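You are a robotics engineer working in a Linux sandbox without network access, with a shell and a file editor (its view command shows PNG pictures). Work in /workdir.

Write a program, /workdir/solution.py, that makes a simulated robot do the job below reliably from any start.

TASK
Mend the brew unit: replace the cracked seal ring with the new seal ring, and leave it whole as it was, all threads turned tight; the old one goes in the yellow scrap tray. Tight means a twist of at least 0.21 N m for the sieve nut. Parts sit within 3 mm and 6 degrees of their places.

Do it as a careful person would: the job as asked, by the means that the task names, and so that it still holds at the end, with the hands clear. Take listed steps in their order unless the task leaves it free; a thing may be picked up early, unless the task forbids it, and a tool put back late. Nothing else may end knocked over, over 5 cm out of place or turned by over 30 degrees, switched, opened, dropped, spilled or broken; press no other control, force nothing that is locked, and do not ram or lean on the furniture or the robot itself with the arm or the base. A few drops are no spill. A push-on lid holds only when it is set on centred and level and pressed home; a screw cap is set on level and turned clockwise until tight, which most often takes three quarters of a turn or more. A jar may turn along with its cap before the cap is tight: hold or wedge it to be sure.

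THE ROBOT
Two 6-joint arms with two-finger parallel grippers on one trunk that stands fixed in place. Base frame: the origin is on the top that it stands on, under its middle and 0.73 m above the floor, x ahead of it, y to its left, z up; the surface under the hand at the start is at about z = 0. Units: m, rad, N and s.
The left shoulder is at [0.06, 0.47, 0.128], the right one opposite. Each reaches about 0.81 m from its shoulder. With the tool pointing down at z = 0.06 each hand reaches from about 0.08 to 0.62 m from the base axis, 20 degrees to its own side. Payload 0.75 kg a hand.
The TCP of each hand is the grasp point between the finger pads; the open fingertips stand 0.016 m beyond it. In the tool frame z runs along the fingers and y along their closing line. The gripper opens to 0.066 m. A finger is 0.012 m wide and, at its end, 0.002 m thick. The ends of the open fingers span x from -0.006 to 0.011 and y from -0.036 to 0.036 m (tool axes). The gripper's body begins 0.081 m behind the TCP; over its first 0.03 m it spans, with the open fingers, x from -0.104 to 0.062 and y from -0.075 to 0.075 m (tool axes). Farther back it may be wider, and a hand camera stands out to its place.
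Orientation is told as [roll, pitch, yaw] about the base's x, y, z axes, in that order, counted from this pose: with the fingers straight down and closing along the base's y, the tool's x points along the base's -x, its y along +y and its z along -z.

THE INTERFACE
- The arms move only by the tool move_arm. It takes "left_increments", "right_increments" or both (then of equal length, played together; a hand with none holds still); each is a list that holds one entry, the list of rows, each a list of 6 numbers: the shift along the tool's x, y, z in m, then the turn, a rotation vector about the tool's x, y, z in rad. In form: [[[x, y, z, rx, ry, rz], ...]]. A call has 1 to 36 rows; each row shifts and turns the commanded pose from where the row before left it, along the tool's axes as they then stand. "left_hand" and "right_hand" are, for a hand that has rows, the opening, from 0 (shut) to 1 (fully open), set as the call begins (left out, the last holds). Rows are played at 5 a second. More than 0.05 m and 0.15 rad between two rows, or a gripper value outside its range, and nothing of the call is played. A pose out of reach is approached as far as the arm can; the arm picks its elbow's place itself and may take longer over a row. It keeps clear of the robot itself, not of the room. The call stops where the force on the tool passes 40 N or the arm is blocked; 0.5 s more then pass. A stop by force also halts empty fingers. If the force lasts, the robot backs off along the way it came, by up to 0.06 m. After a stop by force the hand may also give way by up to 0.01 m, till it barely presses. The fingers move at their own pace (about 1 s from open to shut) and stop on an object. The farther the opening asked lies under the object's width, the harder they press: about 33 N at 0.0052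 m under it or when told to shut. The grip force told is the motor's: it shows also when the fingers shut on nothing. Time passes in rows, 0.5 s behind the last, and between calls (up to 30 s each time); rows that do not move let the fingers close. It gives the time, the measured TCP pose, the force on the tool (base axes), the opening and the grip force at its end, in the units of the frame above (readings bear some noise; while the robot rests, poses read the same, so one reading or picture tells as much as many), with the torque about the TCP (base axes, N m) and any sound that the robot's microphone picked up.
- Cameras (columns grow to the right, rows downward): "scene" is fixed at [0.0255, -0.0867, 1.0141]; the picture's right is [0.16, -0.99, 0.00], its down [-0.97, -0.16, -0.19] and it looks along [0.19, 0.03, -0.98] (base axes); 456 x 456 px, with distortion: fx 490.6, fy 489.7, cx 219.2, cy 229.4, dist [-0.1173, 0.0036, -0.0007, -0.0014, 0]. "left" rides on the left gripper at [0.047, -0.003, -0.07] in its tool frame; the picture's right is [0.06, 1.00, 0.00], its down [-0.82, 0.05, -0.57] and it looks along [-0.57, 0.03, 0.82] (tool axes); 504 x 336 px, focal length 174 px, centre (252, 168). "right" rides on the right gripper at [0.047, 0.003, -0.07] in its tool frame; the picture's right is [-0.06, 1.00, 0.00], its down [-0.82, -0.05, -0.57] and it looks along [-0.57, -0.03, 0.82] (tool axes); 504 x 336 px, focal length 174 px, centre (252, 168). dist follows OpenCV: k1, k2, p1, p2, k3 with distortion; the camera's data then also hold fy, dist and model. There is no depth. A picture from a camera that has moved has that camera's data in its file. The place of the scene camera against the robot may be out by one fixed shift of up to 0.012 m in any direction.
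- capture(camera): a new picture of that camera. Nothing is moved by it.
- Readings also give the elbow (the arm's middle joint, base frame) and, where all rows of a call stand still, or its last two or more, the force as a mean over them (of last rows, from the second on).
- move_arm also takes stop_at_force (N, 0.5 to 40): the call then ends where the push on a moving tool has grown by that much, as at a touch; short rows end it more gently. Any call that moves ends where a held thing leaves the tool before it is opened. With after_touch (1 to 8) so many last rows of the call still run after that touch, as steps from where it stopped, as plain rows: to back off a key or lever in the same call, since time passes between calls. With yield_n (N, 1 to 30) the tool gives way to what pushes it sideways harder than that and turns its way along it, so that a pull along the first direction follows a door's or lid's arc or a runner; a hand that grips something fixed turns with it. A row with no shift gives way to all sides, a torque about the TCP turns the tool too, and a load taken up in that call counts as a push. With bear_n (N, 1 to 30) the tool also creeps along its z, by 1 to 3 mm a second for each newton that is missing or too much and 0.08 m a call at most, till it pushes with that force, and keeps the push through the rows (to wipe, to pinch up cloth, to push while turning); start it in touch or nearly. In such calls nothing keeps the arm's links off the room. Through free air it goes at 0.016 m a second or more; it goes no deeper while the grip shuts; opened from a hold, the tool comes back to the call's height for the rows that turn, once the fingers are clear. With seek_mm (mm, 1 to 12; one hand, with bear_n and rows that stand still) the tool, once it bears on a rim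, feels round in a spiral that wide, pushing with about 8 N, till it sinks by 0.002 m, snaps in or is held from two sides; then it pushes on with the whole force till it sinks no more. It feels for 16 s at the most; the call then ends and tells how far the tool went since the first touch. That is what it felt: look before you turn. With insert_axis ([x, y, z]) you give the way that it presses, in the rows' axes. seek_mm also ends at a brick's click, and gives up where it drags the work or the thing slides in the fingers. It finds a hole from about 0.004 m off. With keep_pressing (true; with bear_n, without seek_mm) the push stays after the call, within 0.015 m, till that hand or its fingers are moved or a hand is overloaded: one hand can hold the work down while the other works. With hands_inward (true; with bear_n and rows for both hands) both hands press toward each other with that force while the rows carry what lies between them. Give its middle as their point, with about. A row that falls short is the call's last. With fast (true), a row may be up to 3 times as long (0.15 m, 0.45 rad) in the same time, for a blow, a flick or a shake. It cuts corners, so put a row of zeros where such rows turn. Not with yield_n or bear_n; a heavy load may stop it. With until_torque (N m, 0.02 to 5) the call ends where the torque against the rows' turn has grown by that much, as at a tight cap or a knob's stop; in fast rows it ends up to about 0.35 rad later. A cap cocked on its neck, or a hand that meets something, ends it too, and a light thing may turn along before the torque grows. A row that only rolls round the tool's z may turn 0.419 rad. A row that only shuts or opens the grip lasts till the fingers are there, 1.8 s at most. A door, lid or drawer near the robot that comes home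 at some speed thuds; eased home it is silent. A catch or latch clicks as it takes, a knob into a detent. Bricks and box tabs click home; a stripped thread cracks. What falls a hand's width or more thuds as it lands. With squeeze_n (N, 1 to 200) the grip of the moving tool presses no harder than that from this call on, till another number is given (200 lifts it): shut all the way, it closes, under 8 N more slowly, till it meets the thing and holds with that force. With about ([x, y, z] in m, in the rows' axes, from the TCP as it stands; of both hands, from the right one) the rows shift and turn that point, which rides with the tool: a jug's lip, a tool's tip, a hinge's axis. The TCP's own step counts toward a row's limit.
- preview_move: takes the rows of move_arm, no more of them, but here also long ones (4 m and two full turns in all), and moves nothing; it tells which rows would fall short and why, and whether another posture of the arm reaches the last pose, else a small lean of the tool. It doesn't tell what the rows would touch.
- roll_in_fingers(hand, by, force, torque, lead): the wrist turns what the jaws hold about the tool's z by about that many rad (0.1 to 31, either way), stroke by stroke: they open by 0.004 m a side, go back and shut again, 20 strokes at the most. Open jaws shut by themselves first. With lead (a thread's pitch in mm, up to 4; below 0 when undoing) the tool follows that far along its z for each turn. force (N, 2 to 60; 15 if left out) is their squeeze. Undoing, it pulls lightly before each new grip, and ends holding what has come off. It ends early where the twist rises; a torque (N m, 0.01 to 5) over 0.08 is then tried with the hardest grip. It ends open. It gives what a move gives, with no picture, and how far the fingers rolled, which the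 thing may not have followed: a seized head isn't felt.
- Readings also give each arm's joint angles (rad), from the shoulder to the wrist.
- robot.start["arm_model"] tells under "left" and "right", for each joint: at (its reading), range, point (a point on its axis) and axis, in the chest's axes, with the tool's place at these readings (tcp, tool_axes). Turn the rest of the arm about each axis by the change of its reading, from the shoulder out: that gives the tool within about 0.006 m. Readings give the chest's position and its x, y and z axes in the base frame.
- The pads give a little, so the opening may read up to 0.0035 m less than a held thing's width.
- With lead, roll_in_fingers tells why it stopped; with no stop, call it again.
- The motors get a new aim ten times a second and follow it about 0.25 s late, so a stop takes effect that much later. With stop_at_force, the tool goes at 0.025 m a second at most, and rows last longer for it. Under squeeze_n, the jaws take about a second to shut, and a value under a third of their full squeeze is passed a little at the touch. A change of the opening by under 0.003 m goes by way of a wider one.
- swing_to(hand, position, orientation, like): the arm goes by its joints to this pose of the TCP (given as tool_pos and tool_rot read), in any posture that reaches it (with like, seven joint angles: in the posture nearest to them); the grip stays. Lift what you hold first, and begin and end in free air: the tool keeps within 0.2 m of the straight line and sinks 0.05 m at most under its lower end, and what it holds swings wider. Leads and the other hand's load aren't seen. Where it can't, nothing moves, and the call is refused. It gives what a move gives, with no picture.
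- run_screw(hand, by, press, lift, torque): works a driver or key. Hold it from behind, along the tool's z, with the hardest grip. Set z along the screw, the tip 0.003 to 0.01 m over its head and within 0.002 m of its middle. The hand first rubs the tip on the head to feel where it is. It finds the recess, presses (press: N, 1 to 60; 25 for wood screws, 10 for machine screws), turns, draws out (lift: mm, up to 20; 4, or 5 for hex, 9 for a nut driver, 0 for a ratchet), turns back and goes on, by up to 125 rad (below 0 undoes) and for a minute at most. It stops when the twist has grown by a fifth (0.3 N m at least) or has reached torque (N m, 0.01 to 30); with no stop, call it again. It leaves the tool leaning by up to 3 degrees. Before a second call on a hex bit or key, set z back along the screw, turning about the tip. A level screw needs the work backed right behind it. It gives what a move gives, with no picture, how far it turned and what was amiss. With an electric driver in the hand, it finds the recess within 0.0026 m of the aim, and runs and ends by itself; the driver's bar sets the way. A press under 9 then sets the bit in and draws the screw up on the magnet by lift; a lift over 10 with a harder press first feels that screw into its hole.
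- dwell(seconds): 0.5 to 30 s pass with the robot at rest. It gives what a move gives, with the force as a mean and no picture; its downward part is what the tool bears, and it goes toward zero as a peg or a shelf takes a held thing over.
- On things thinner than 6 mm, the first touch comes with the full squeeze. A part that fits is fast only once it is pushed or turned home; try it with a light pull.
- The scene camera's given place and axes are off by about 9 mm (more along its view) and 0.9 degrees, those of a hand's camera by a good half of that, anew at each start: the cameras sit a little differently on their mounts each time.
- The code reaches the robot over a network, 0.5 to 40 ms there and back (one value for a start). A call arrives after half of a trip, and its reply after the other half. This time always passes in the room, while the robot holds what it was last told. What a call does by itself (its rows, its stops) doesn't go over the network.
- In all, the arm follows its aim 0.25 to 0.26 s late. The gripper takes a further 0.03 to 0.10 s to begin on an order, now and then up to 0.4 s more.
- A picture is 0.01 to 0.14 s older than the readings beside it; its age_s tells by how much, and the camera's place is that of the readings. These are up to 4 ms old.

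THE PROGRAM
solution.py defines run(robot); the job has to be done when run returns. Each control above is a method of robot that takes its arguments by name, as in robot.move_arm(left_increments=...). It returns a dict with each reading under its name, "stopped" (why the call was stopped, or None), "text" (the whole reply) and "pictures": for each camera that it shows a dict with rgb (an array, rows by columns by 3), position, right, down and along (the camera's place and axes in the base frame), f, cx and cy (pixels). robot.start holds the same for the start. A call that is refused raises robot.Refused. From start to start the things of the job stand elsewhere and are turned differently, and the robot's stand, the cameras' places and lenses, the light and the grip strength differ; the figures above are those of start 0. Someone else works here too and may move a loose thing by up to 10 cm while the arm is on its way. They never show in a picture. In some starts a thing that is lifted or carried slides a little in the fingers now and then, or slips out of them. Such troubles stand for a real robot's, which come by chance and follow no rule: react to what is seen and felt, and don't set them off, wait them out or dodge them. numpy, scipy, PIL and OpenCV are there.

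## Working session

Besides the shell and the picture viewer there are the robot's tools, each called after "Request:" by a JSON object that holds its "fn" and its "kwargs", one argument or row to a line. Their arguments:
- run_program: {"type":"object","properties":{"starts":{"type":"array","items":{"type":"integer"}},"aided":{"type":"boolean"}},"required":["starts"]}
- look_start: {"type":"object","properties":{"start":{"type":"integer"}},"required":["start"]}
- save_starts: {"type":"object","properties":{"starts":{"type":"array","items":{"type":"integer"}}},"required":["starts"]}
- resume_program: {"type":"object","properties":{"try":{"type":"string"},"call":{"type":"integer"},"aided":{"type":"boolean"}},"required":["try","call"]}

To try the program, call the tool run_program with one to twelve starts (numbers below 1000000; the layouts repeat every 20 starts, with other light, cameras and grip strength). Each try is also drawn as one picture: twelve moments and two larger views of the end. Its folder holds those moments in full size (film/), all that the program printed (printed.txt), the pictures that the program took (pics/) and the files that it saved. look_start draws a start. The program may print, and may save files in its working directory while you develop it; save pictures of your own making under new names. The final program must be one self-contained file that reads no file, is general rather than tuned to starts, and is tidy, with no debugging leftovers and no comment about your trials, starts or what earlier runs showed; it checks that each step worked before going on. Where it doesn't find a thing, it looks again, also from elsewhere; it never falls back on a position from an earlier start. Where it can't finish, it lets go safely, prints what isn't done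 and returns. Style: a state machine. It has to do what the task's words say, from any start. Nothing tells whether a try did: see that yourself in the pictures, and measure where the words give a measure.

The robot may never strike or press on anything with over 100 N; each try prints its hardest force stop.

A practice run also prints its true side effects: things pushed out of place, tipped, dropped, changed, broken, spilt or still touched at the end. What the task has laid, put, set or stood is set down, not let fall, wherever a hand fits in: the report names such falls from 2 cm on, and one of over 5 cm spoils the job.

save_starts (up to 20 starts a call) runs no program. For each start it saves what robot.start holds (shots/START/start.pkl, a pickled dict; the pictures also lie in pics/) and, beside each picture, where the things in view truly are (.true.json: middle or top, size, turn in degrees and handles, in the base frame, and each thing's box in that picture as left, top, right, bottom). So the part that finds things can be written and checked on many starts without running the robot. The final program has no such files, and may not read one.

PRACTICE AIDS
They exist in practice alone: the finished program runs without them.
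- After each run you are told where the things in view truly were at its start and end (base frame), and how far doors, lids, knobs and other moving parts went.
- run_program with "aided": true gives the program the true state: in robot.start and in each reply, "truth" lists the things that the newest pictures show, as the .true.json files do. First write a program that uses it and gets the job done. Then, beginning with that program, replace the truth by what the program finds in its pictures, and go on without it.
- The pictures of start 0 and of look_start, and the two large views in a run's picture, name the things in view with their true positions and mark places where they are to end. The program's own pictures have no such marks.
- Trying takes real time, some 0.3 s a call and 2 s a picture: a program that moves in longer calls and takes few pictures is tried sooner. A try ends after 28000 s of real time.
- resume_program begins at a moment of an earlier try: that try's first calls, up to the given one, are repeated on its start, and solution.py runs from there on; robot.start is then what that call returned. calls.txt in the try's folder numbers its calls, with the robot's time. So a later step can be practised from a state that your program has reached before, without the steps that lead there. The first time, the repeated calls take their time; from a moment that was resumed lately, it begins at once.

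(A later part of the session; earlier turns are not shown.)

```bash
cd /workdir && ls && wc -l src/*.py && cat src/a_geom.py src/b_edges.py
```

```text
dev
pics
runs
shots
solution.py
src
start0
v
  124 src/a_geom.py
  171 src/b_edges.py
  269 src/c_things.py
  195 src/d_arm.py
  700 src/e_job.py
 1459 total
"""Replace the seal ring of the brew unit.

The left hand takes the stack apart and builds it up again; the right hand serves the
scrap tray and fetches what the left cannot reach. The arms' readings are off, so every
grasp and every fit is guided by edges measured in the hand cameras.
"""
import collections
import itertools

import cv2
import numpy as np
from scipy.ndimage import maximum_filter1d
from scipy.optimize import least_squares
from scipy.spatial.transform import Rotation


# ---------------------------------------------------------------- geometry

UP = np.array([0.0, 0.0, 1.0])
FINGERS_DOWN = np.diag([-1.0, 1.0, -1.0])
PINCH = np.array([0.002, 0.0, 0.012])     # where the fingertips hold a part, in tool axes


def rot(vector):
    return cv2.Rodrigues(np.asarray(vector, float))[0]


def unrot(matrix):
    return Rotation.from_matrix(matrix).as_rotvec()


def pose(position=(0, 0, 0), axes=np.eye(3)):
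    frame = np.eye(4)
    frame[:3, :3] = axes
    frame[:3, 3] = position
    return frame


def twist(x):
    return pose(x[:3], rot(x[3:6]))


def untwist(frame):
    return np.r_[frame[:3, 3], unrot(frame[:3, :3])]


def inv(frame):
    return pose(-frame[:3, :3].T @ frame[:3, 3], frame[:3, :3].T)


def apply(frame, points):
    return np.asarray(points) @ frame[:3, :3].T + frame[:3, 3]


def gap(frame, goal):
    """Shift and turn, in base axes, that lead from one pose to another."""
    return np.r_[goal[:3, 3] - frame[:3, 3], unrot(goal[:3, :3] @ frame[:3, :3].T)]


def pointing(position, yaw, pitch=0.0):
    """The tool's pose with the fingers down, then pitched about the pinch; above zero its back goes forward."""
    return pose(position, rot(UP * yaw) @ FINGERS_DOWN) @ pose(PINCH, rot([0, pitch, 0])) @ pose(-PINCH)


def dip(pitch):
    """How much lower the fingertips' corner comes at a pitch."""
    return 0.005 * (np.cos(pitch) - 1) + 0.006 * abs(np.sin(pitch))


def pitch_of(up):
    """The pitch at which a direction, given in tool axes, points up."""
    return np.arctan2(up[0], -up[2])


def raised(frame, height):
    return pose(UP * height) @ frame


def norm(vectors):
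    return np.linalg.norm(vectors, axis=-1)


def wrap(angle):
    return (angle + np.pi) % (2 * np.pi) - np.pi


class Chain:
    """Kinematics of one arm."""

    JOINTS = [0, 1, 3, 4, 5, 6]

    def __init__(self, model, chest):
        self.at, self.limits, self.points, self.axes = (
            np.array(model[key], float)[self.JOINTS] for key in ("at", "range", "point", "axis"))
        self.axes /= norm(self.axes)[:, None]
        self.points += chest
        left, _, right = np.linalg.svd(np.array(model["tool_axes"]).T)
        self.tool = pose(np.add(model["tcp"], chest), left @ right)
        self.shoulder = self.points[1]

    def links(self, q):
        """The tool's pose, and each joint's axis and a point on it."""
        frame, axes, points = np.eye(4), [], []
        for axis, point, turn in zip(self.axes, self.points, q - self.at):
            axes.append(frame[:3, :3] @ axis)
            points.append(apply(frame, point))
            turned = rot(axis * turn)
            frame = frame @ pose(point - turned @ point, turned)
        return frame @ self.tool, np.array(axes), np.array(points)

    def forward(self, q):
        return self.links(q)[0]

    def solve(self, goal, q):
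        """Joint angles near q that reach the goal, or None."""
        for _ in range(30):
            tool, axes, points = self.links(q)
            error = gap(tool, goal)
            if np.abs(error).max() < 1e-5:
                return q
            jac = np.vstack([np.cross(axes, tool[:3, 3] - points).T, axes.T])
            step = jac.T @ np.linalg.solve(jac @ jac.T + 1e-5 * np.eye(6), error)
            q = np.clip(q + step * min(1.0, 0.4 / np.abs(step).max()), *self.limits.T)
        return None


# ---------------------------------------------------------------- edges in pictures

def segment(start, end, count):
    """Points on a straight edge: rows of position and tangent."""
    start, end = np.array(start, float), np.array(end, float)
    along = (np.arange(count)[:, None] + 0.5) / count
    return np.c_[start + along * (end - start), np.tile((end - start) / norm(end - start), (count, 1))]


def circle(radius, z, count=48, centre=(0.0, 0.0)):
    angle = np.arange(count) * 2 * np.pi / count
    cos, sin = np.cos(angle), np.sin(angle)
    return np.c_[centre[0] + radius * cos, centre[1] + radius * sin, z + 0 * cos, -sin, cos, 0 * cos]


def turned_edges(rims, eye):
    """Edges of a round thing. A rim is its radius, its height and the half that shows: near, far or both."""
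    edges = []
    for radius, z, half in rims:
        rim = circle(radius, z, int(np.clip(radius / 0.0004, 16, 56)))
        facing = (rim[:, :2] @ eye[:2] / radius - radius) / norm(eye - UP * z)
        edges.append(rim[{"near": facing > 0.03, "far": facing < 0.0, "both": np.isfinite(facing)}[half]])
    return np.vstack(edges)


def finger_corners(width, side):
    """One finger's outline in tool axes: back of the upper edge, the tip's corners, back of the lower edge."""
    corners = np.array([[0.0154, 0.0179, -0.02], [0.008, 0.0018, 0.0169], [0.008, 0.0, 0.0169],
                        [-0.00175, 0.0, 0.0169], [-0.02265, 0.0059, -0.04]])
    return (corners + [0, width / 2, 0]) * [1, side, 1]


def finger_edges(width):
    edges = []
    for side in (-1, 1):
        a, b, c, d, e = finger_corners(width, side)
        edges.append(np.vstack([segment(a, b, 24), segment(c, d, 12), segment(d, e, 24)]) * [1, 1, 1, side, side, side])
    return np.vstack(edges)


HIDDEN, TABLE, GREY, RED, BROWN, YELLOW = range(6)


class Picture:
    """A picture with its lens, and the pixels that the fingers leave free."""

    def __init__(self, data):
        self.rgb = np.asarray(data["rgb"])
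        self.tones = np.sqrt(self.rgb.astype(np.float32) * 255)
        self.focal = data["f"]
        self.centre = np.array([data["cx"], data["cy"]]) - 0.5
        left, _, right = np.linalg.svd(np.array([data["right"], data["down"], data["along"]]).T)
        self.camera = pose(data["position"], left @ right)
        self.free = self.all_free()

    def all_free(self):
        return np.pad(np.ones(self.rgb[3:-3, 3:-3, 0].shape, np.uint8), 3)

    def pixels(self, points):
        """Where points, given in the camera's axes, show."""
        return points[..., :2] / np.maximum(points[..., 2:], 1e-3) * self.focal + self.centre

    def sample(self, layer, pixels):
        at = np.clip(np.round(pixels), 0, np.array(layer.shape[1::-1]) - 1).astype(int)
        return layer[at[..., 1], at[..., 0]]

    def hide(self, outline):
        polygon = np.round(np.clip(outline, -2e4, 2e4)).astype(np.int32)
        cv2.fillPoly(self.free, [polygon], 0)
        cv2.polylines(self.free, [polygon], True, 0, 6)

    def hide_fingers(self, mount, width):
        for side in (-1, 1):
            a, b, c, d, e = self.pixels(apply(inv(mount), finger_corners(width, side)))
            self.hide(np.array([b + 20 * (a - b), b, c, d, d + 20 * (e - d)]))
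            knuckle = self.pixels(apply(inv(mount), [0.0154, side * (width / 2 + 0.012), -0.02]))
            self.hide(knuckle + np.array([[0, -4], [side * 600, -4], [side * 600, 600], [0, 4]]))

    def hide_part(self, part, frame):
        rims = np.vstack([circle(part.radius, z) for z in (0, part.height)])[:, :3]
        self.hide(cv2.convexHull(self.pixels(apply(frame, rims)).astype(np.float32))[:, 0])

    def colours(self):
        """Each pixel's kind of colour, with the dark fingers taken as neutral."""
        soft = cv2.GaussianBlur(self.rgb.astype(np.float32), (0, 0), 0.8) + 4
        fingers = (self.free == 0) & (soft.mean(2) > 15) & (soft.mean(2) < 80)
        red, green, blue = np.moveaxis(soft / np.median(soft[fingers] / soft[fingers][:, 1:2], 0), 2, 0)
        warm, hue = red > 1.35 * blue, (green - blue) / np.maximum(red - blue, 1)
        return np.select([self.free == 0, blue > 1.11 * red, ~warm, hue < 0.22, hue < 0.52],
                         [HIDDEN, TABLE, GREY, RED, BROWN], YELLOW)

    def colours_at(self, points):
        """The kind of colour that shows at points of the base frame."""
        return self.sample(self.colours(), self.pixels(apply(inv(self.camera), points)))

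    def trace(self, frame, edges):
        """Pixels and normals of edge points whose frame is given in the camera's axes."""
        at = self.pixels(apply(frame, edges[:, :3]))
        along = self.pixels(apply(frame, edges[:, :3] + 1e-4 * edges[:, 3:])) - at
        along /= norm(along)[:, None] + 1e-12
        return at, np.c_[-along[:, 1], along[:, 0]]

    def slopes(self, blur):
        soft = cv2.GaussianBlur(self.tones, (0, 0), blur)
        return np.stack([cv2.Sobel(soft, -1, 1, 0), cv2.Sobel(soft, -1, 0, 1)], -1) / 8

    def nearest_edges(self, at, normals, reach):
        """How far along each normal the nearest clear edge lies, and whether there is one."""
        steps = np.arange(-reach - 1, reach + 1.01, 0.25)
        grid = (at[:, None] + steps[:, None] * normals[:, None]).astype(np.float32)
        along = (normals[:, None, ::-1] * [1, -1]).astype(np.float32)
        profile = np.mean([cv2.remap(self.tones, grid + shift * along, None, cv2.INTER_CUBIC, None, cv2.BORDER_REPLICATE)
                           for shift in (-1, 0, 1)], axis=0)
        change = norm(profile[:, 4:] - profile[:, :-4])
        before, here, after, steps = change[:, :-2], change[:, 1:-1], change[:, 2:], steps[3:-3]
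        score = here * (here >= before) * (here > after) * np.exp(-0.5 * (steps / reach) ** 2)
        best = np.arange(len(at)), score.argmax(1)
        bend = np.minimum(before[best] - 2 * here[best] + after[best], -1e-6)
        return steps[best[1]] + 0.125 * (before[best] - after[best]) / bend, score[best] > 6

    def fit(self, edges_from, frame_of, spread, reaches=(4, 3, 2, 2), start=None):
        """Move a thing until its edges lie on the picture's.

        frame_of(x) gives its frame in the camera's axes, spread is how far x may be from zero,
        and edges_from(eye) gives the edges that show from a place in the thing's own frame.
        """
        x = np.zeros(len(spread)) if start is None else np.array(start, float)
        prior = np.diag(1 / np.square(spread))
        for reach in reaches:
            edges = edges_from(inv(frame_of(x))[:3, 3])
            at, normals = self.trace(frame_of(x), edges)
            shown = self.sample(self.free, at) > 0
            if shown.sum() < 12:
                return Fit(frame_of(x), x, prior, 0, 0.0)
            points, at, normals = edges[shown, :3], at[shown], normals[shown]
            offsets, found = self.nearest_edges(at, normals, reach)
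            jac = np.array([((self.pixels(apply(frame_of(x + 1e-5 * step), points)) - at) * normals).sum(1)
                            for step in np.eye(len(x))]).T / 1e-5
            left = offsets
            for scale in (0.8, 0.5, 0.35, 0.3):
                weight = 4 * found / (1 + (left / (scale * reach)) ** 2) ** 2
                info = jac.T @ (jac * weight[:, None]) + prior
                step = np.linalg.solve(info, jac.T @ (weight * offsets) - prior @ x)
                left = offsets - jac @ step
            x = x + step
        hits = found & (np.abs(left) < 0.7)
        return Fit(frame_of(x), x, info, int(hits.sum()), hits.mean())


class Fit:
    """A fitted frame, in the camera's axes, with how many and what share of its edge points were met."""

    def __init__(self, frame, x, info, hits, share):
        self.frame, self.x, self.info, self.hits, self.share = frame, x, info, hits, share


def find_mount(picture, given, width):
    """The hand camera's true place in tool axes, from where the dark fingers show."""
    edges = finger_edges(width)
    _, normals = picture.trace(inv(given), edges)
    shifts = np.array(list(itertools.product(np.arange(-0.026, 0.0261, 0.002), repeat=3)))
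    at = picture.pixels(apply(inv(given), edges[None, :, :3] - shifts[:, None]))
    slope = (picture.sample(picture.slopes(2.5).mean(2), at) * normals).sum(-1)
    score = np.abs(np.clip(slope, -8, 8).mean(1))
    fits = [picture.fit(lambda eye: edges, lambda x: inv(pose(given[:3, 3] + x[:3], rot(x[3:]) @ given[:3, :3])),
                        [0.005] * 3 + [0.004] * 3, (6, 4, 3, 2, 2), np.r_[shifts[k], 0, 0, 0])
            for k in np.argsort(-score)[:4]]
    best = max(fits, key=lambda fit: fit.hits)
    return inv(best.frame) if best.share > 0.6 else None
```

```bash
cd /workdir && cat src/c_things.py
```

```text
# ---------------------------------------------------------------- the things

# The unit's frame lies on the table under the stud, its y pointing away from the brew chamber.
PLATE = np.array([[-0.0599, -0.1507], [0.0599, -0.1507], [0.0599, 0.0694], [-0.0599, 0.0694]])
PLATE_TOP = 0.004
CHAMBER = (0.0, -0.0884)
HOUSING = np.array([[-0.04, -0.13, 0.0], [0.04, 0.047, 0.066]])
PISTON = np.array([[-0.024, -0.024, 0.07], [0.024, 0.024, 0.105]])
STUD_TOP = 0.118
TRAY = np.array([[-0.05, -0.065, 0.0], [0.05, 0.065, 0.025]])
TRAY_FLOOR = 0.004
MAST = np.array([[-0.2, -0.022], [0.018, 0.022]])
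TALLEST = 0.25
LOWEST_GRASP = 0.0193     # height of the TCP that keeps the fingertips just clear


def behind(box, eye, edges):
    """Which edge points a box hides from the eye."""
    rays = edges[:, :3] - eye
    cuts = (box[:, None] - eye) / np.where(np.abs(rays) < 1e-9, 1e-9, rays)
    enters, leaves = cuts.min(0).max(1), cuts.max(0).min(1)
    return (enters < leaves) & (enters < 1) & (leaves > 0)


def unit_edges(eye):
    corners = np.c_[PLATE, [PLATE_TOP] * 4]
    edges = np.vstack([segment(a, b, int(norm(b - a) / 0.005)) for a, b in zip(corners, np.roll(corners, -1, 0))]
                      + [circle(0.0253, 0.0689, 36, CHAMBER), circle(0.0209, 0.0689, 36, CHAMBER)])
    return edges[~behind(HOUSING, eye, edges) & ~behind(PISTON, eye, edges)]


def whole_unit_edges(eye):
    return np.vstack([unit_edges(eye), circle(0.0141, 0.1248, 36), circle(0.0246, 0.1091, 36)])


def search_unit(picture, guess, turn):
    """Fit the whole unit in a picture from a guess of its frame whose yaw may be off by the given turn."""
    slopes = picture.slopes(1.5) * picture.free[..., None, None]
    steps = np.arange(-0.02, 0.021, 0.004)
    shifts = np.array(list(itertools.product(steps, steps, (-0.02, -0.007, 0.007, 0.02))))
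    eye = inv(guess)[:3, 3] - UP * NUT.seat
    shifts[:, :2] += shifts[:, 2:] * eye[:2] / eye[2]
    starts = []
    for yaw in np.arange(-turn, turn + 1e-3, 0.05):
        turned = pose(axes=rot(UP * yaw))
        edges = unit_edges(inv(guess @ turned)[:3, 3])[::2]
        _, normals = picture.trace(guess @ turned, edges)
        at = picture.pixels(apply(guess, apply(turned, edges[:, :3])[None] + shifts[:, None]))
        score = np.minimum(norm(np.einsum("spcd,pd->spc", picture.sample(slopes, at), normals)), 8).mean(1)
        starts += [(score[k], guess @ pose(shifts[k]) @ turned) for k in np.argsort(-score)[:4]]
    starts.sort(key=lambda start: -start[0])
    fits = [picture.fit(whole_unit_edges, lambda x: frame @ twist(x), [0.03] * 3 + [0.08] * 3, (6, 5, 4, 3, 2, 2))
            for _, frame in starts[:12]]
    return max(fits, key=lambda fit: fit.hits)


class Part:
    """A round part. Its frame lies in the middle of its underside."""

    def __init__(self, name, colour, radius, bore, height, waist, seat, rims):
        self.name, self.colour, self.rims = name, colour, rims
        self.radius, self.bore, self.height = radius, bore, height
        self.waist = waist    # height of the middle of its outer side
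        self.seat = seat      # height of its underside in the unit
        self.grasp = max(LOWEST_GRASP, waist + PINCH[2])

    def edges(self, eye):
        return turned_edges(self.rims, eye)

    def middle(self, frame):
        return apply(frame, UP * self.waist)

    def foot(self, frame):
        """The point under its middle at the height of its lowest edge."""
        z = min(frame[2, 3], apply(frame, UP * self.height)[2]) - self.radius * norm(frame[:2, 2])
        return np.r_[self.middle(frame)[:2], z]

    def grasp_position(self, frame, yaw, pitch):
        position = self.middle(frame) - rot(UP * yaw) @ FINGERS_DOWN @ PINCH
        return np.r_[position[:2], max(position[2], self.foot(frame)[2] + LOWEST_GRASP + dip(pitch))]


RING_RIMS = [(0.027, 0.0064, "far"), (0.027, 0.0015, "near"), (0.0207, 0.007, "near"), (0.0207, 0.0005, "far")]
OLD_RING = Part("cracked ring", BROWN, 0.027, 0.0207, 0.008, 0.004, 0.092, RING_RIMS)
NEW_RING = Part("new ring", RED, 0.027, 0.0207, 0.008, 0.004, 0.092, RING_RIMS)
SIEVE = Part("sieve", GREY, 0.0246, 0.0035, 0.01, 0.005, 0.1,
             [(0.0245, 0.0094, "far"), (0.0245, 0.0082, "near"), (0.0245, 0.0, "near"), (0.0035, 0.0086, "both")])
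NUT = Part("nut", YELLOW, 0.014, 0.0033, 0.016, 0.0095, 0.11,
           [(0.014, 0.015, "far"), (0.0139, 0.0156, "near"), (0.014, 0.004, "near"), (0.0035, 0.015, "both")])


def search_part(picture, part, guess, span, rise, tilts=(0.0,), lean=0.006):
    """Fit a part in a picture from a guess of its frame; tilts are turns about that frame's y to try."""
    slopes = picture.slopes(1.0) * picture.free[..., None, None]
    pitch = 1.3 * norm(guess[:3, 3]) / picture.focal
    flat, upright = (np.linspace(-s, s, 2 * int(s / p) + 1) for s, p in ((span, pitch), (rise, 2 * pitch)))
    shifts = np.array(list(itertools.product(flat, flat, upright if len(upright) > 1 else [0.0])))
    starts = []
    for tilt in tilts:
        turned = pose(axes=rot([0, tilt, 0]))
        edges = part.edges(inv(guess @ turned)[:3, 3])[::2]
        _, normals = picture.trace(guess @ turned, edges)
        at = picture.pixels(apply(guess, apply(turned, edges[:, :3])[None] + shifts[:, None]))
        score = np.minimum(norm(np.einsum("spcd,pd->spc", picture.sample(slopes, at), normals)), 12).mean(1)
        starts += [(score[k], np.r_[shifts[k], 0, tilt, 0]) for k in np.argsort(-score)[:6]]
    starts.sort(key=lambda start: -start[0])
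    spread = [span, span, rise, lean, max(lean, np.ptp(tilts) / 2), 1e-3]
    fits = [picture.fit(part.edges, lambda x: guess @ twist(x), spread, (3, 3, 2, 2), x0) for _, x0 in starts[:8]]
    return max(fits, key=lambda fit: fit.hits)


def find_on_stack(picture, unit, part):
    """The frame, in the unit's, of a part that lies on the stack, or None."""
    unit, colours = inv(picture.camera) @ unit, picture.colours()
    guess, face = unit @ pose(UP * (part.seat + 0.005)), circle(part.radius - 0.003, part.height)[:, :3]
    best, frame = 0, None
    for span, rise, tilt, lean, odds in ((0.0003, 0.009, 0.1, 0.05, 1.3), (0.02, 0.012, 0.25, 0.2, 1.0)):
        fit = search_part(picture, part, guess, span, rise, (-tilt, 0.0, tilt), lean)
        coloured = np.maximum(picture.sample(colours, picture.pixels(apply(fit.frame, face))), GREY) == part.colour
        note("fits", fit.x[:5] * 1000, fit.hits, fit.share, coloured.mean())
        if fit.share > 0.45 and coloured.mean() > 0.7 and odds * fit.hits > best:
            best, frame = odds * fit.hits, inv(unit) @ fit.frame
    return frame


# ---------------------------------------------------------------- the table seen from above

CELL = 0.0025
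GRID = np.moveaxis(np.mgrid[-0.2:0.7:CELL, -0.65:0.65:CELL, 0:1][..., 0], 0, -1)


def cell_of(points):
    index = np.round((points[..., :2] - GRID[0, 0, :2]) / CELL).astype(int)
    return tuple(np.moveaxis(np.clip(index, 0, np.array(GRID.shape[:2]) - 1), -1, 0))


def outside(corners, points):
    """How far points lie outside the rectangle that spans the corners; inside it is below zero."""
    low, high = corners.min(0)[:2], corners.max(0)[:2]
    return np.maximum(low - points[..., :2], points[..., :2] - high).max(-1)


def likeness(colours, colour, body, around):
    """How well, up to 1, a shape of that colour fits at each cell."""
    votes = np.where(colours == colour, 0.5, -0.5) * (colours != HIDDEN)
    return cv2.filter2D(votes, -1, body / body.sum() - around / around.sum())


def sightings(picture, part, z):
    """Places, the likeliest first, where a patch of the part's colour and shape shows at that height."""
    r = np.hypot(*np.mgrid[-17:18, -17:18]) * CELL
    score = likeness(picture.colours_at(GRID + UP * (z + 0.7 * part.height)), part.colour,
                     (r >= part.bore) & (r <= part.radius),
                     (r < part.bore - 0.006) | (np.abs(r - part.radius - 0.01) < 0.004))
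    places = []
    while score.max() > 0.55 and len(places) < 6:
        places.append(GRID.reshape(-1, 3)[score.argmax()] + UP * z)
        score[norm(GRID[..., :2] - places[-1][:2]) < 0.03] = 0
    return places


def find_tray(picture):
    """The tray's frame, or None."""
    rim, foot = (picture.colours_at(GRID + UP * z) for z in TRAY[::-1, 2])
    colours = np.where(rim == YELLOW, foot, rim)
    colours[colours == OLD_RING.colour] = HIDDEN
    best, frame = 0.7, None
    for yaw in np.arange(0, np.pi, 0.1) if (colours == YELLOW).sum() > 1000 else ():
        beyond = outside(TRAY, (GRID[:85, :85] - GRID[42, 42]) @ rot(UP * yaw))
        score = likeness(colours, YELLOW, beyond < 0, (beyond > 0.002) & (beyond < 0.015))
        if score.max() > best:
            best, frame = score.max(), pose(GRID.reshape(-1, 3)[score.argmax()], rot(UP * yaw))
    return frame


def hand_points():
    """Points on the hand's undersides, in tool axes."""
    levels = [(-0.017, -0.009, 0.003, 0.038), (0.0, -0.013, 0.008, 0.052), (0.02, -0.018, 0.018, 0.075),
              (0.055, -0.07, 0.035, 0.03), (0.081, -0.062, 0.104, 0.075), (0.11, 0.104, 0.135, 0.03),
              (0.15, -0.045, 0.11, 0.045), (0.22, -0.045, 0.045, 0.045)]
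    return np.array([(-x, y, -z) for z, back, front, half in levels
                     for x in np.linspace(back, front, int((front - back) / 0.02) + 2)
                     for y in np.linspace(-half, half, int(half / 0.01) + 2)])


class Table:
    """What is known of the table top: where it was seen bare, where the loose things lie and how high it all stands."""

    HAND = hand_points()
    MARGINS = np.arange(0, 0.036, 0.005)

    def __init__(self, unit, shoulders):
        local = apply(inv(unit), GRID)
        from_arms = np.min([norm((GRID - shoulder)[..., :2]) for shoulder in shoulders], 0)
        self.known = (outside(PLATE, local) < 0.02) | (norm(GRID) < 0.08) | (from_arms < 0.15)
        self.fixed = np.select(
            [outside(MAST, GRID) < 0, from_arms < 0.06, norm(local) < NEW_RING.radius, norm(GRID) < 0.038,
             outside(HOUSING, local) < 0.004, norm(GRID) < 0.052, from_arms < 0.11, outside(PLATE, local) < 0],
            [1.0, 0.2, STUD_TOP, 0.1, 0.07, 0.05, 0.03, PLATE_TOP]).astype(np.float32)
        self.parts = {}
        self.tray = None
        self.refuted = []     # places where a close look did not show the part that is sought

    def heights(self):
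        """Heights of the robot and the unit; what else hides the table is taken to rise steeply from its front."""
        unknown = ~self.known
        if self.tray is not None:
            unknown &= outside(TRAY, apply(inv(self.tray), GRID)) > 0.015
        unknown = cv2.morphologyEx(unknown.astype(np.uint8), cv2.MORPH_OPEN, np.ones((7, 7)))
        depth = GRID[..., 0] - np.maximum.accumulate(np.where(unknown, -1.0, GRID[..., 0]), 0)
        guessed = np.minimum(1.75 * depth, 8 * CELL * cv2.distanceTransform(unknown, cv2.DIST_L2, 5))
        return np.maximum(self.fixed, np.minimum(guessed, TALLEST).astype(np.float32))

    def locate(self, picture, part):
        """The frame of a part that lies on the table in this picture, or None."""
        heights, eye = self.heights(), picture.camera[:3, 3]
        for place in sightings(picture, part, 0.0):
            sight = np.linspace(place + UP * 0.03, eye, 100)
            in_view = norm(place - eye) < 0.55 and (heights[cell_of(sight)] < sight[:, 2]).all()
            if in_view and all(norm(place - refuted) > 0.015 for refuted in self.refuted):
                fit = search_part(picture, part, inv(picture.camera) @ pose(place), 0.006, 0.004)
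                if fit.share > 0.6:
                    return picture.camera @ fit.frame
        return None

    def update(self, picture, parts):
        """Take in a picture: more of the bare table, and the places of the tray and of these parts."""
        self.known |= picture.colours_at(GRID) == TABLE
        tray = find_tray(picture)
        if tray is not None:
            self.tray = tray
        for part in parts:
            frame = self.locate(picture, part)
            if frame is not None:
                self.parts[part] = frame

    def relief(self, without=None):
        """The heights of all things but one part, widened by each of the margins."""
        heights = self.heights()
        if self.tray is not None:
            beyond = outside(TRAY, apply(inv(self.tray), GRID))
            heights[beyond < 0.001] = np.where(beyond < -0.004, TRAY_FLOOR, TRAY[1, 2])[beyond < 0.001]
        for part, frame in self.parts.items():
            under = norm((GRID - part.middle(frame))[..., :2]) < part.radius + 0.003
            heights[under] = 0 if part is without else part.height + 2 * part.radius * norm(frame[:2, 2])
        sizes = 2 * np.round(self.MARGINS / CELL).astype(int) + 1
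        return np.stack([cv2.dilate(heights, cv2.getStructuringElement(cv2.MORPH_ELLIPSE, (size, size)))
                         for size in sizes], -1)

    def clearance(self, relief, tools):
        """How far the hand is above everything at each pose, for each of the margins."""
        tools = np.array(tools)
        points = self.HAND @ tools[:, :3, :3].transpose(0, 2, 1) + tools[:, None, :3, 3]
        return (points[..., 2:] - relief[cell_of(points)]).min(1)

    def room(self, relief, tools):
        """How much room the hand has to its sides at each pose; below zero it touches something."""
        return np.r_[-0.02, self.MARGINS][(self.clearance(relief, tools) > -0.001).sum(1)]

    def floor(self, part):
        """The height of what a part lies on."""
        return TRAY_FLOOR if self.in_tray(part) else min(self.fixed[cell_of(part.middle(self.parts[part]))], PLATE_TOP)

    def in_tray(self, part):
        if self.tray is None or part not in self.parts:
            return False
        return outside(TRAY, part.middle(inv(self.tray) @ self.parts[part])) < 0.005 - part.radius
```

```bash
cd /workdir && cat src/d_arm.py
```

```text
# ---------------------------------------------------------------- the arms

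FULL_OPENING = 0.066
WRIST = np.array([0.0, 0.0, -0.2])
WRIST_REACH = 0.585
STILL = [0.0] * 6


class Trouble(Exception):
    """A step did not work."""


class Arm:
    """One arm with its camera. Poses are true ones: the joints' zero errors are taken out."""

    def __init__(self, robot, side):
        self.robot, self.side, self.reply = robot, side, robot.start
        self.chain = Chain(robot.start["arm_model"][side], robot.start["chest position"])
        self.zeros = np.zeros(6)
        self.lean = np.zeros(6)
        self.mount = None
        self.held = None      # the part in the hand
        self.hold = None      # that part's frame in tool axes
        self.resting = False
        self.take(robot.start)
        self.aim = self.q
        self.roll_sign = -np.sign(self.chain.axes[5] @ self.chain.tool[:3, 2])

    def read(self, name):
        return self.reply[f"{self.side}_{name}"]

    def take(self, reply):
        self.reply = reply
        told = pose(self.read("tool_pos"), Rotation.from_euler("xyz", self.read("tool_rot")).as_matrix() @ FINGERS_DOWN)
        joints = np.array(self.read("joint angles"))[Chain.JOINTS]
        solved = self.chain.solve(told, joints)
        self.joints = joints if solved is None else solved

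    @property
    def q(self):
        return self.joints + self.zeros

    @property
    def tool(self):
        return self.chain.forward(self.q)

    @property
    def yaw(self):
        tool = self.tool
        bearing = self.bearing(tool[:3, 3])
        return bearing + wrap(np.arctan2(-tool[0, 1], tool[1, 1]) - bearing)

    @property
    def pitch(self):
        return pitch_of(self.tool[2, :3])

    @property
    def position(self):
        """Where the TCP would be at no pitch."""
        return apply(self.tool, PINCH) - rot(UP * self.yaw) @ FINGERS_DOWN @ PINCH

    @property
    def upright(self):
        """The pitch at which the held part is the right way up."""
        return wrap(pitch_of(self.hold[:3, 2]) - 0.7) + 0.7

    def bearing(self, position):
        """The yaw at which the wrist is in the middle of its range."""
        return np.arctan2(*(position - self.chain.shoulder)[1::-1])

    def distance(self, positions):
        return norm((positions - self.chain.shoulder)[..., :2])

    def reaches(self, tools):
        return norm(tools[..., :3, :3] @ WRIST + tools[..., :3, 3] - self.chain.shoulder) < WRIST_REACH

    def reaching(self, position, yaw, pitch=0.0):
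        """That pose, slanted outward if the arm is else too short."""
        axis = np.cross(position - self.chain.shoulder, UP) / self.distance(position)
        for slant in np.arange(0, 0.8, 0.02):
            tool = pose(position, rot(axis * slant)) @ pointing(0 * UP, yaw, pitch)
            if self.reaches(tool):
                return tool
        raise Trouble(f"the {self.side} arm does not reach")

    def play(self, q):
        """How far each joint trails its command through friction."""
        reach = self.distance(self.chain.forward(q)[:3, 3])
        return np.array([0.001, np.clip(0.026 * reach - 0.0015, 0.003, 0.014), 0.0045, 0.0008, 0.0005, 0.0])

    def send(self, rows, **options):
        for first in range(0, len(rows), 36):
            self.take(self.robot.move_arm(**{f"{self.side}_increments": [rows[first:first + 36]]}, **options))
            if self.reply["stopped"]:
                self.aim, self.lean = self.q, np.zeros(6)
                break

    def plan(self, goals, step):
        """Joint angles along straight lines from the present aim through the goals."""
        q, path = self.aim, []
        start = self.chain.forward(q)
        for goal in goals:
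            way = gap(start, goal)
            count = int(max(norm(way[:3]) / step, norm(way[3:]) / 0.11)) + 1
            for share in np.arange(1, count + 1) / count:
                q = self.chain.solve(pose(start[:3, 3] + share * way[:3], rot(share * way[3:]) @ start[:3, :3]), q)
                if q is None:
                    raise Trouble(f"the {self.side} arm does not reach")
                path.append(q)
            start = goal
        return path

    def move(self, *goals, step=0.035, rock=0.03, in_touch=False, **options):
        """Go through the goals, leading each joint by its friction.

        Rocking the wrist a little makes the arm take up small steps that it would else ignore.
        In touch with something, the move goes on from the last aim, not from the readings.
        """
        if not in_touch:
            self.aim = self.q
        path = self.plan(goals, step)
        path += path[-1:] * 2
        command = self.chain.forward(self.aim - self.zeros + self.lean * self.play(self.aim))
        rows = []
        for k, q in enumerate(path, 1 - len(path)):
            self.lean = np.clip(self.lean + (q - self.aim) / 0.001, -1, 1)
            roll = rock * (-1) ** k * (k < 0 and norm(q - self.aim) < 0.06)
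            following = self.chain.forward(q - self.zeros + self.lean * self.play(q)) @ pose(axes=rot(UP * roll))
            rows.append(untwist(inv(command) @ following).tolist())
            command, self.aim = following, q
        self.send(rows + [STILL], **options)

    def settle(self, goal, tolerance=0.0006, tries=4):
        for _ in range(tries):
            if norm(gap(self.tool, goal)[:3]) < tolerance:
                break
            self.move(goal)

    def roll(self, angle, rate=0.35, **options):
        """Turn the wrist alone; above zero is anticlockwise seen from above."""
        count = int(abs(angle) / rate) + 1
        self.aim = self.aim + [0, 0, 0, 0, 0, angle * self.roll_sign]
        self.send([[0.0] * 5 + [-angle / count]] * count + [STILL], **options)

    def grip(self, width, squeeze=200):
        self.send([STILL], squeeze_n=squeeze, **{f"{self.side}_hand": float(np.clip(width / FULL_OPENING, 0, 1))})

    def grips(self, part):
        return abs(self.read("width") - 2 * part.radius) < 0.006

    def let_go(self, width=FULL_OPENING):
        self.grip(width)
        self.held = None

    def look(self):
        picture = Picture(self.robot.capture(camera=self.side)["pictures"][self.side])
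        if self.mount is None:
            self.mount = find_mount(picture, inv(self.chain.forward(self.joints)) @ picture.camera, self.read("width"))
        if self.mount is None:
            raise Trouble(f"the {self.side} camera does not make out the fingers")
        picture.camera = self.tool @ self.mount
        picture.hide_fingers(self.mount, self.read("width"))
        return picture


class Survey:
    """The unit's place and both arms' zero errors, fitted to all views of the unit."""

    def __init__(self, arms, place):
        self.arms, self.views = arms, []
        self.place = np.array(place, float)

    @property
    def unit(self):
        return pose([*self.place[:2], 0], rot(UP * self.place[2]))

    def add(self, arm, fit):
        tool = inv(fit.frame) @ inv(arm.mount)
        lever = np.eye(6)
        lever[:3, 3:] = np.cross(np.eye(3), tool[:3, 3])
        noise = np.linalg.inv(fit.info) * 4 + lever @ np.diag([0.0005] * 3 + [0.003] * 3) ** 2 @ lever.T
        self.views.append((self.arms.index(arm), arm.joints, arm.mount @ fit.frame,
                           np.linalg.cholesky(np.linalg.inv(noise)).T))

        def misfit(x):
            unit = pose([x[0], x[1], 0], rot(UP * x[2]))
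            zeros = x[3:].reshape(2, 6)
            return np.concatenate([x[3:] / 0.05] + [
                weight @ untwist(inv(self.arms[k].chain.forward(joints + zeros[k]) @ seen) @ unit)
                for k, joints, seen, weight in self.views])

        x = least_squares(misfit, np.r_[self.place, self.arms[0].zeros, self.arms[1].zeros], x_scale=0.01).x
        self.place, self.arms[0].zeros, self.arms[1].zeros = x[:3], x[3:9], x[9:]
```

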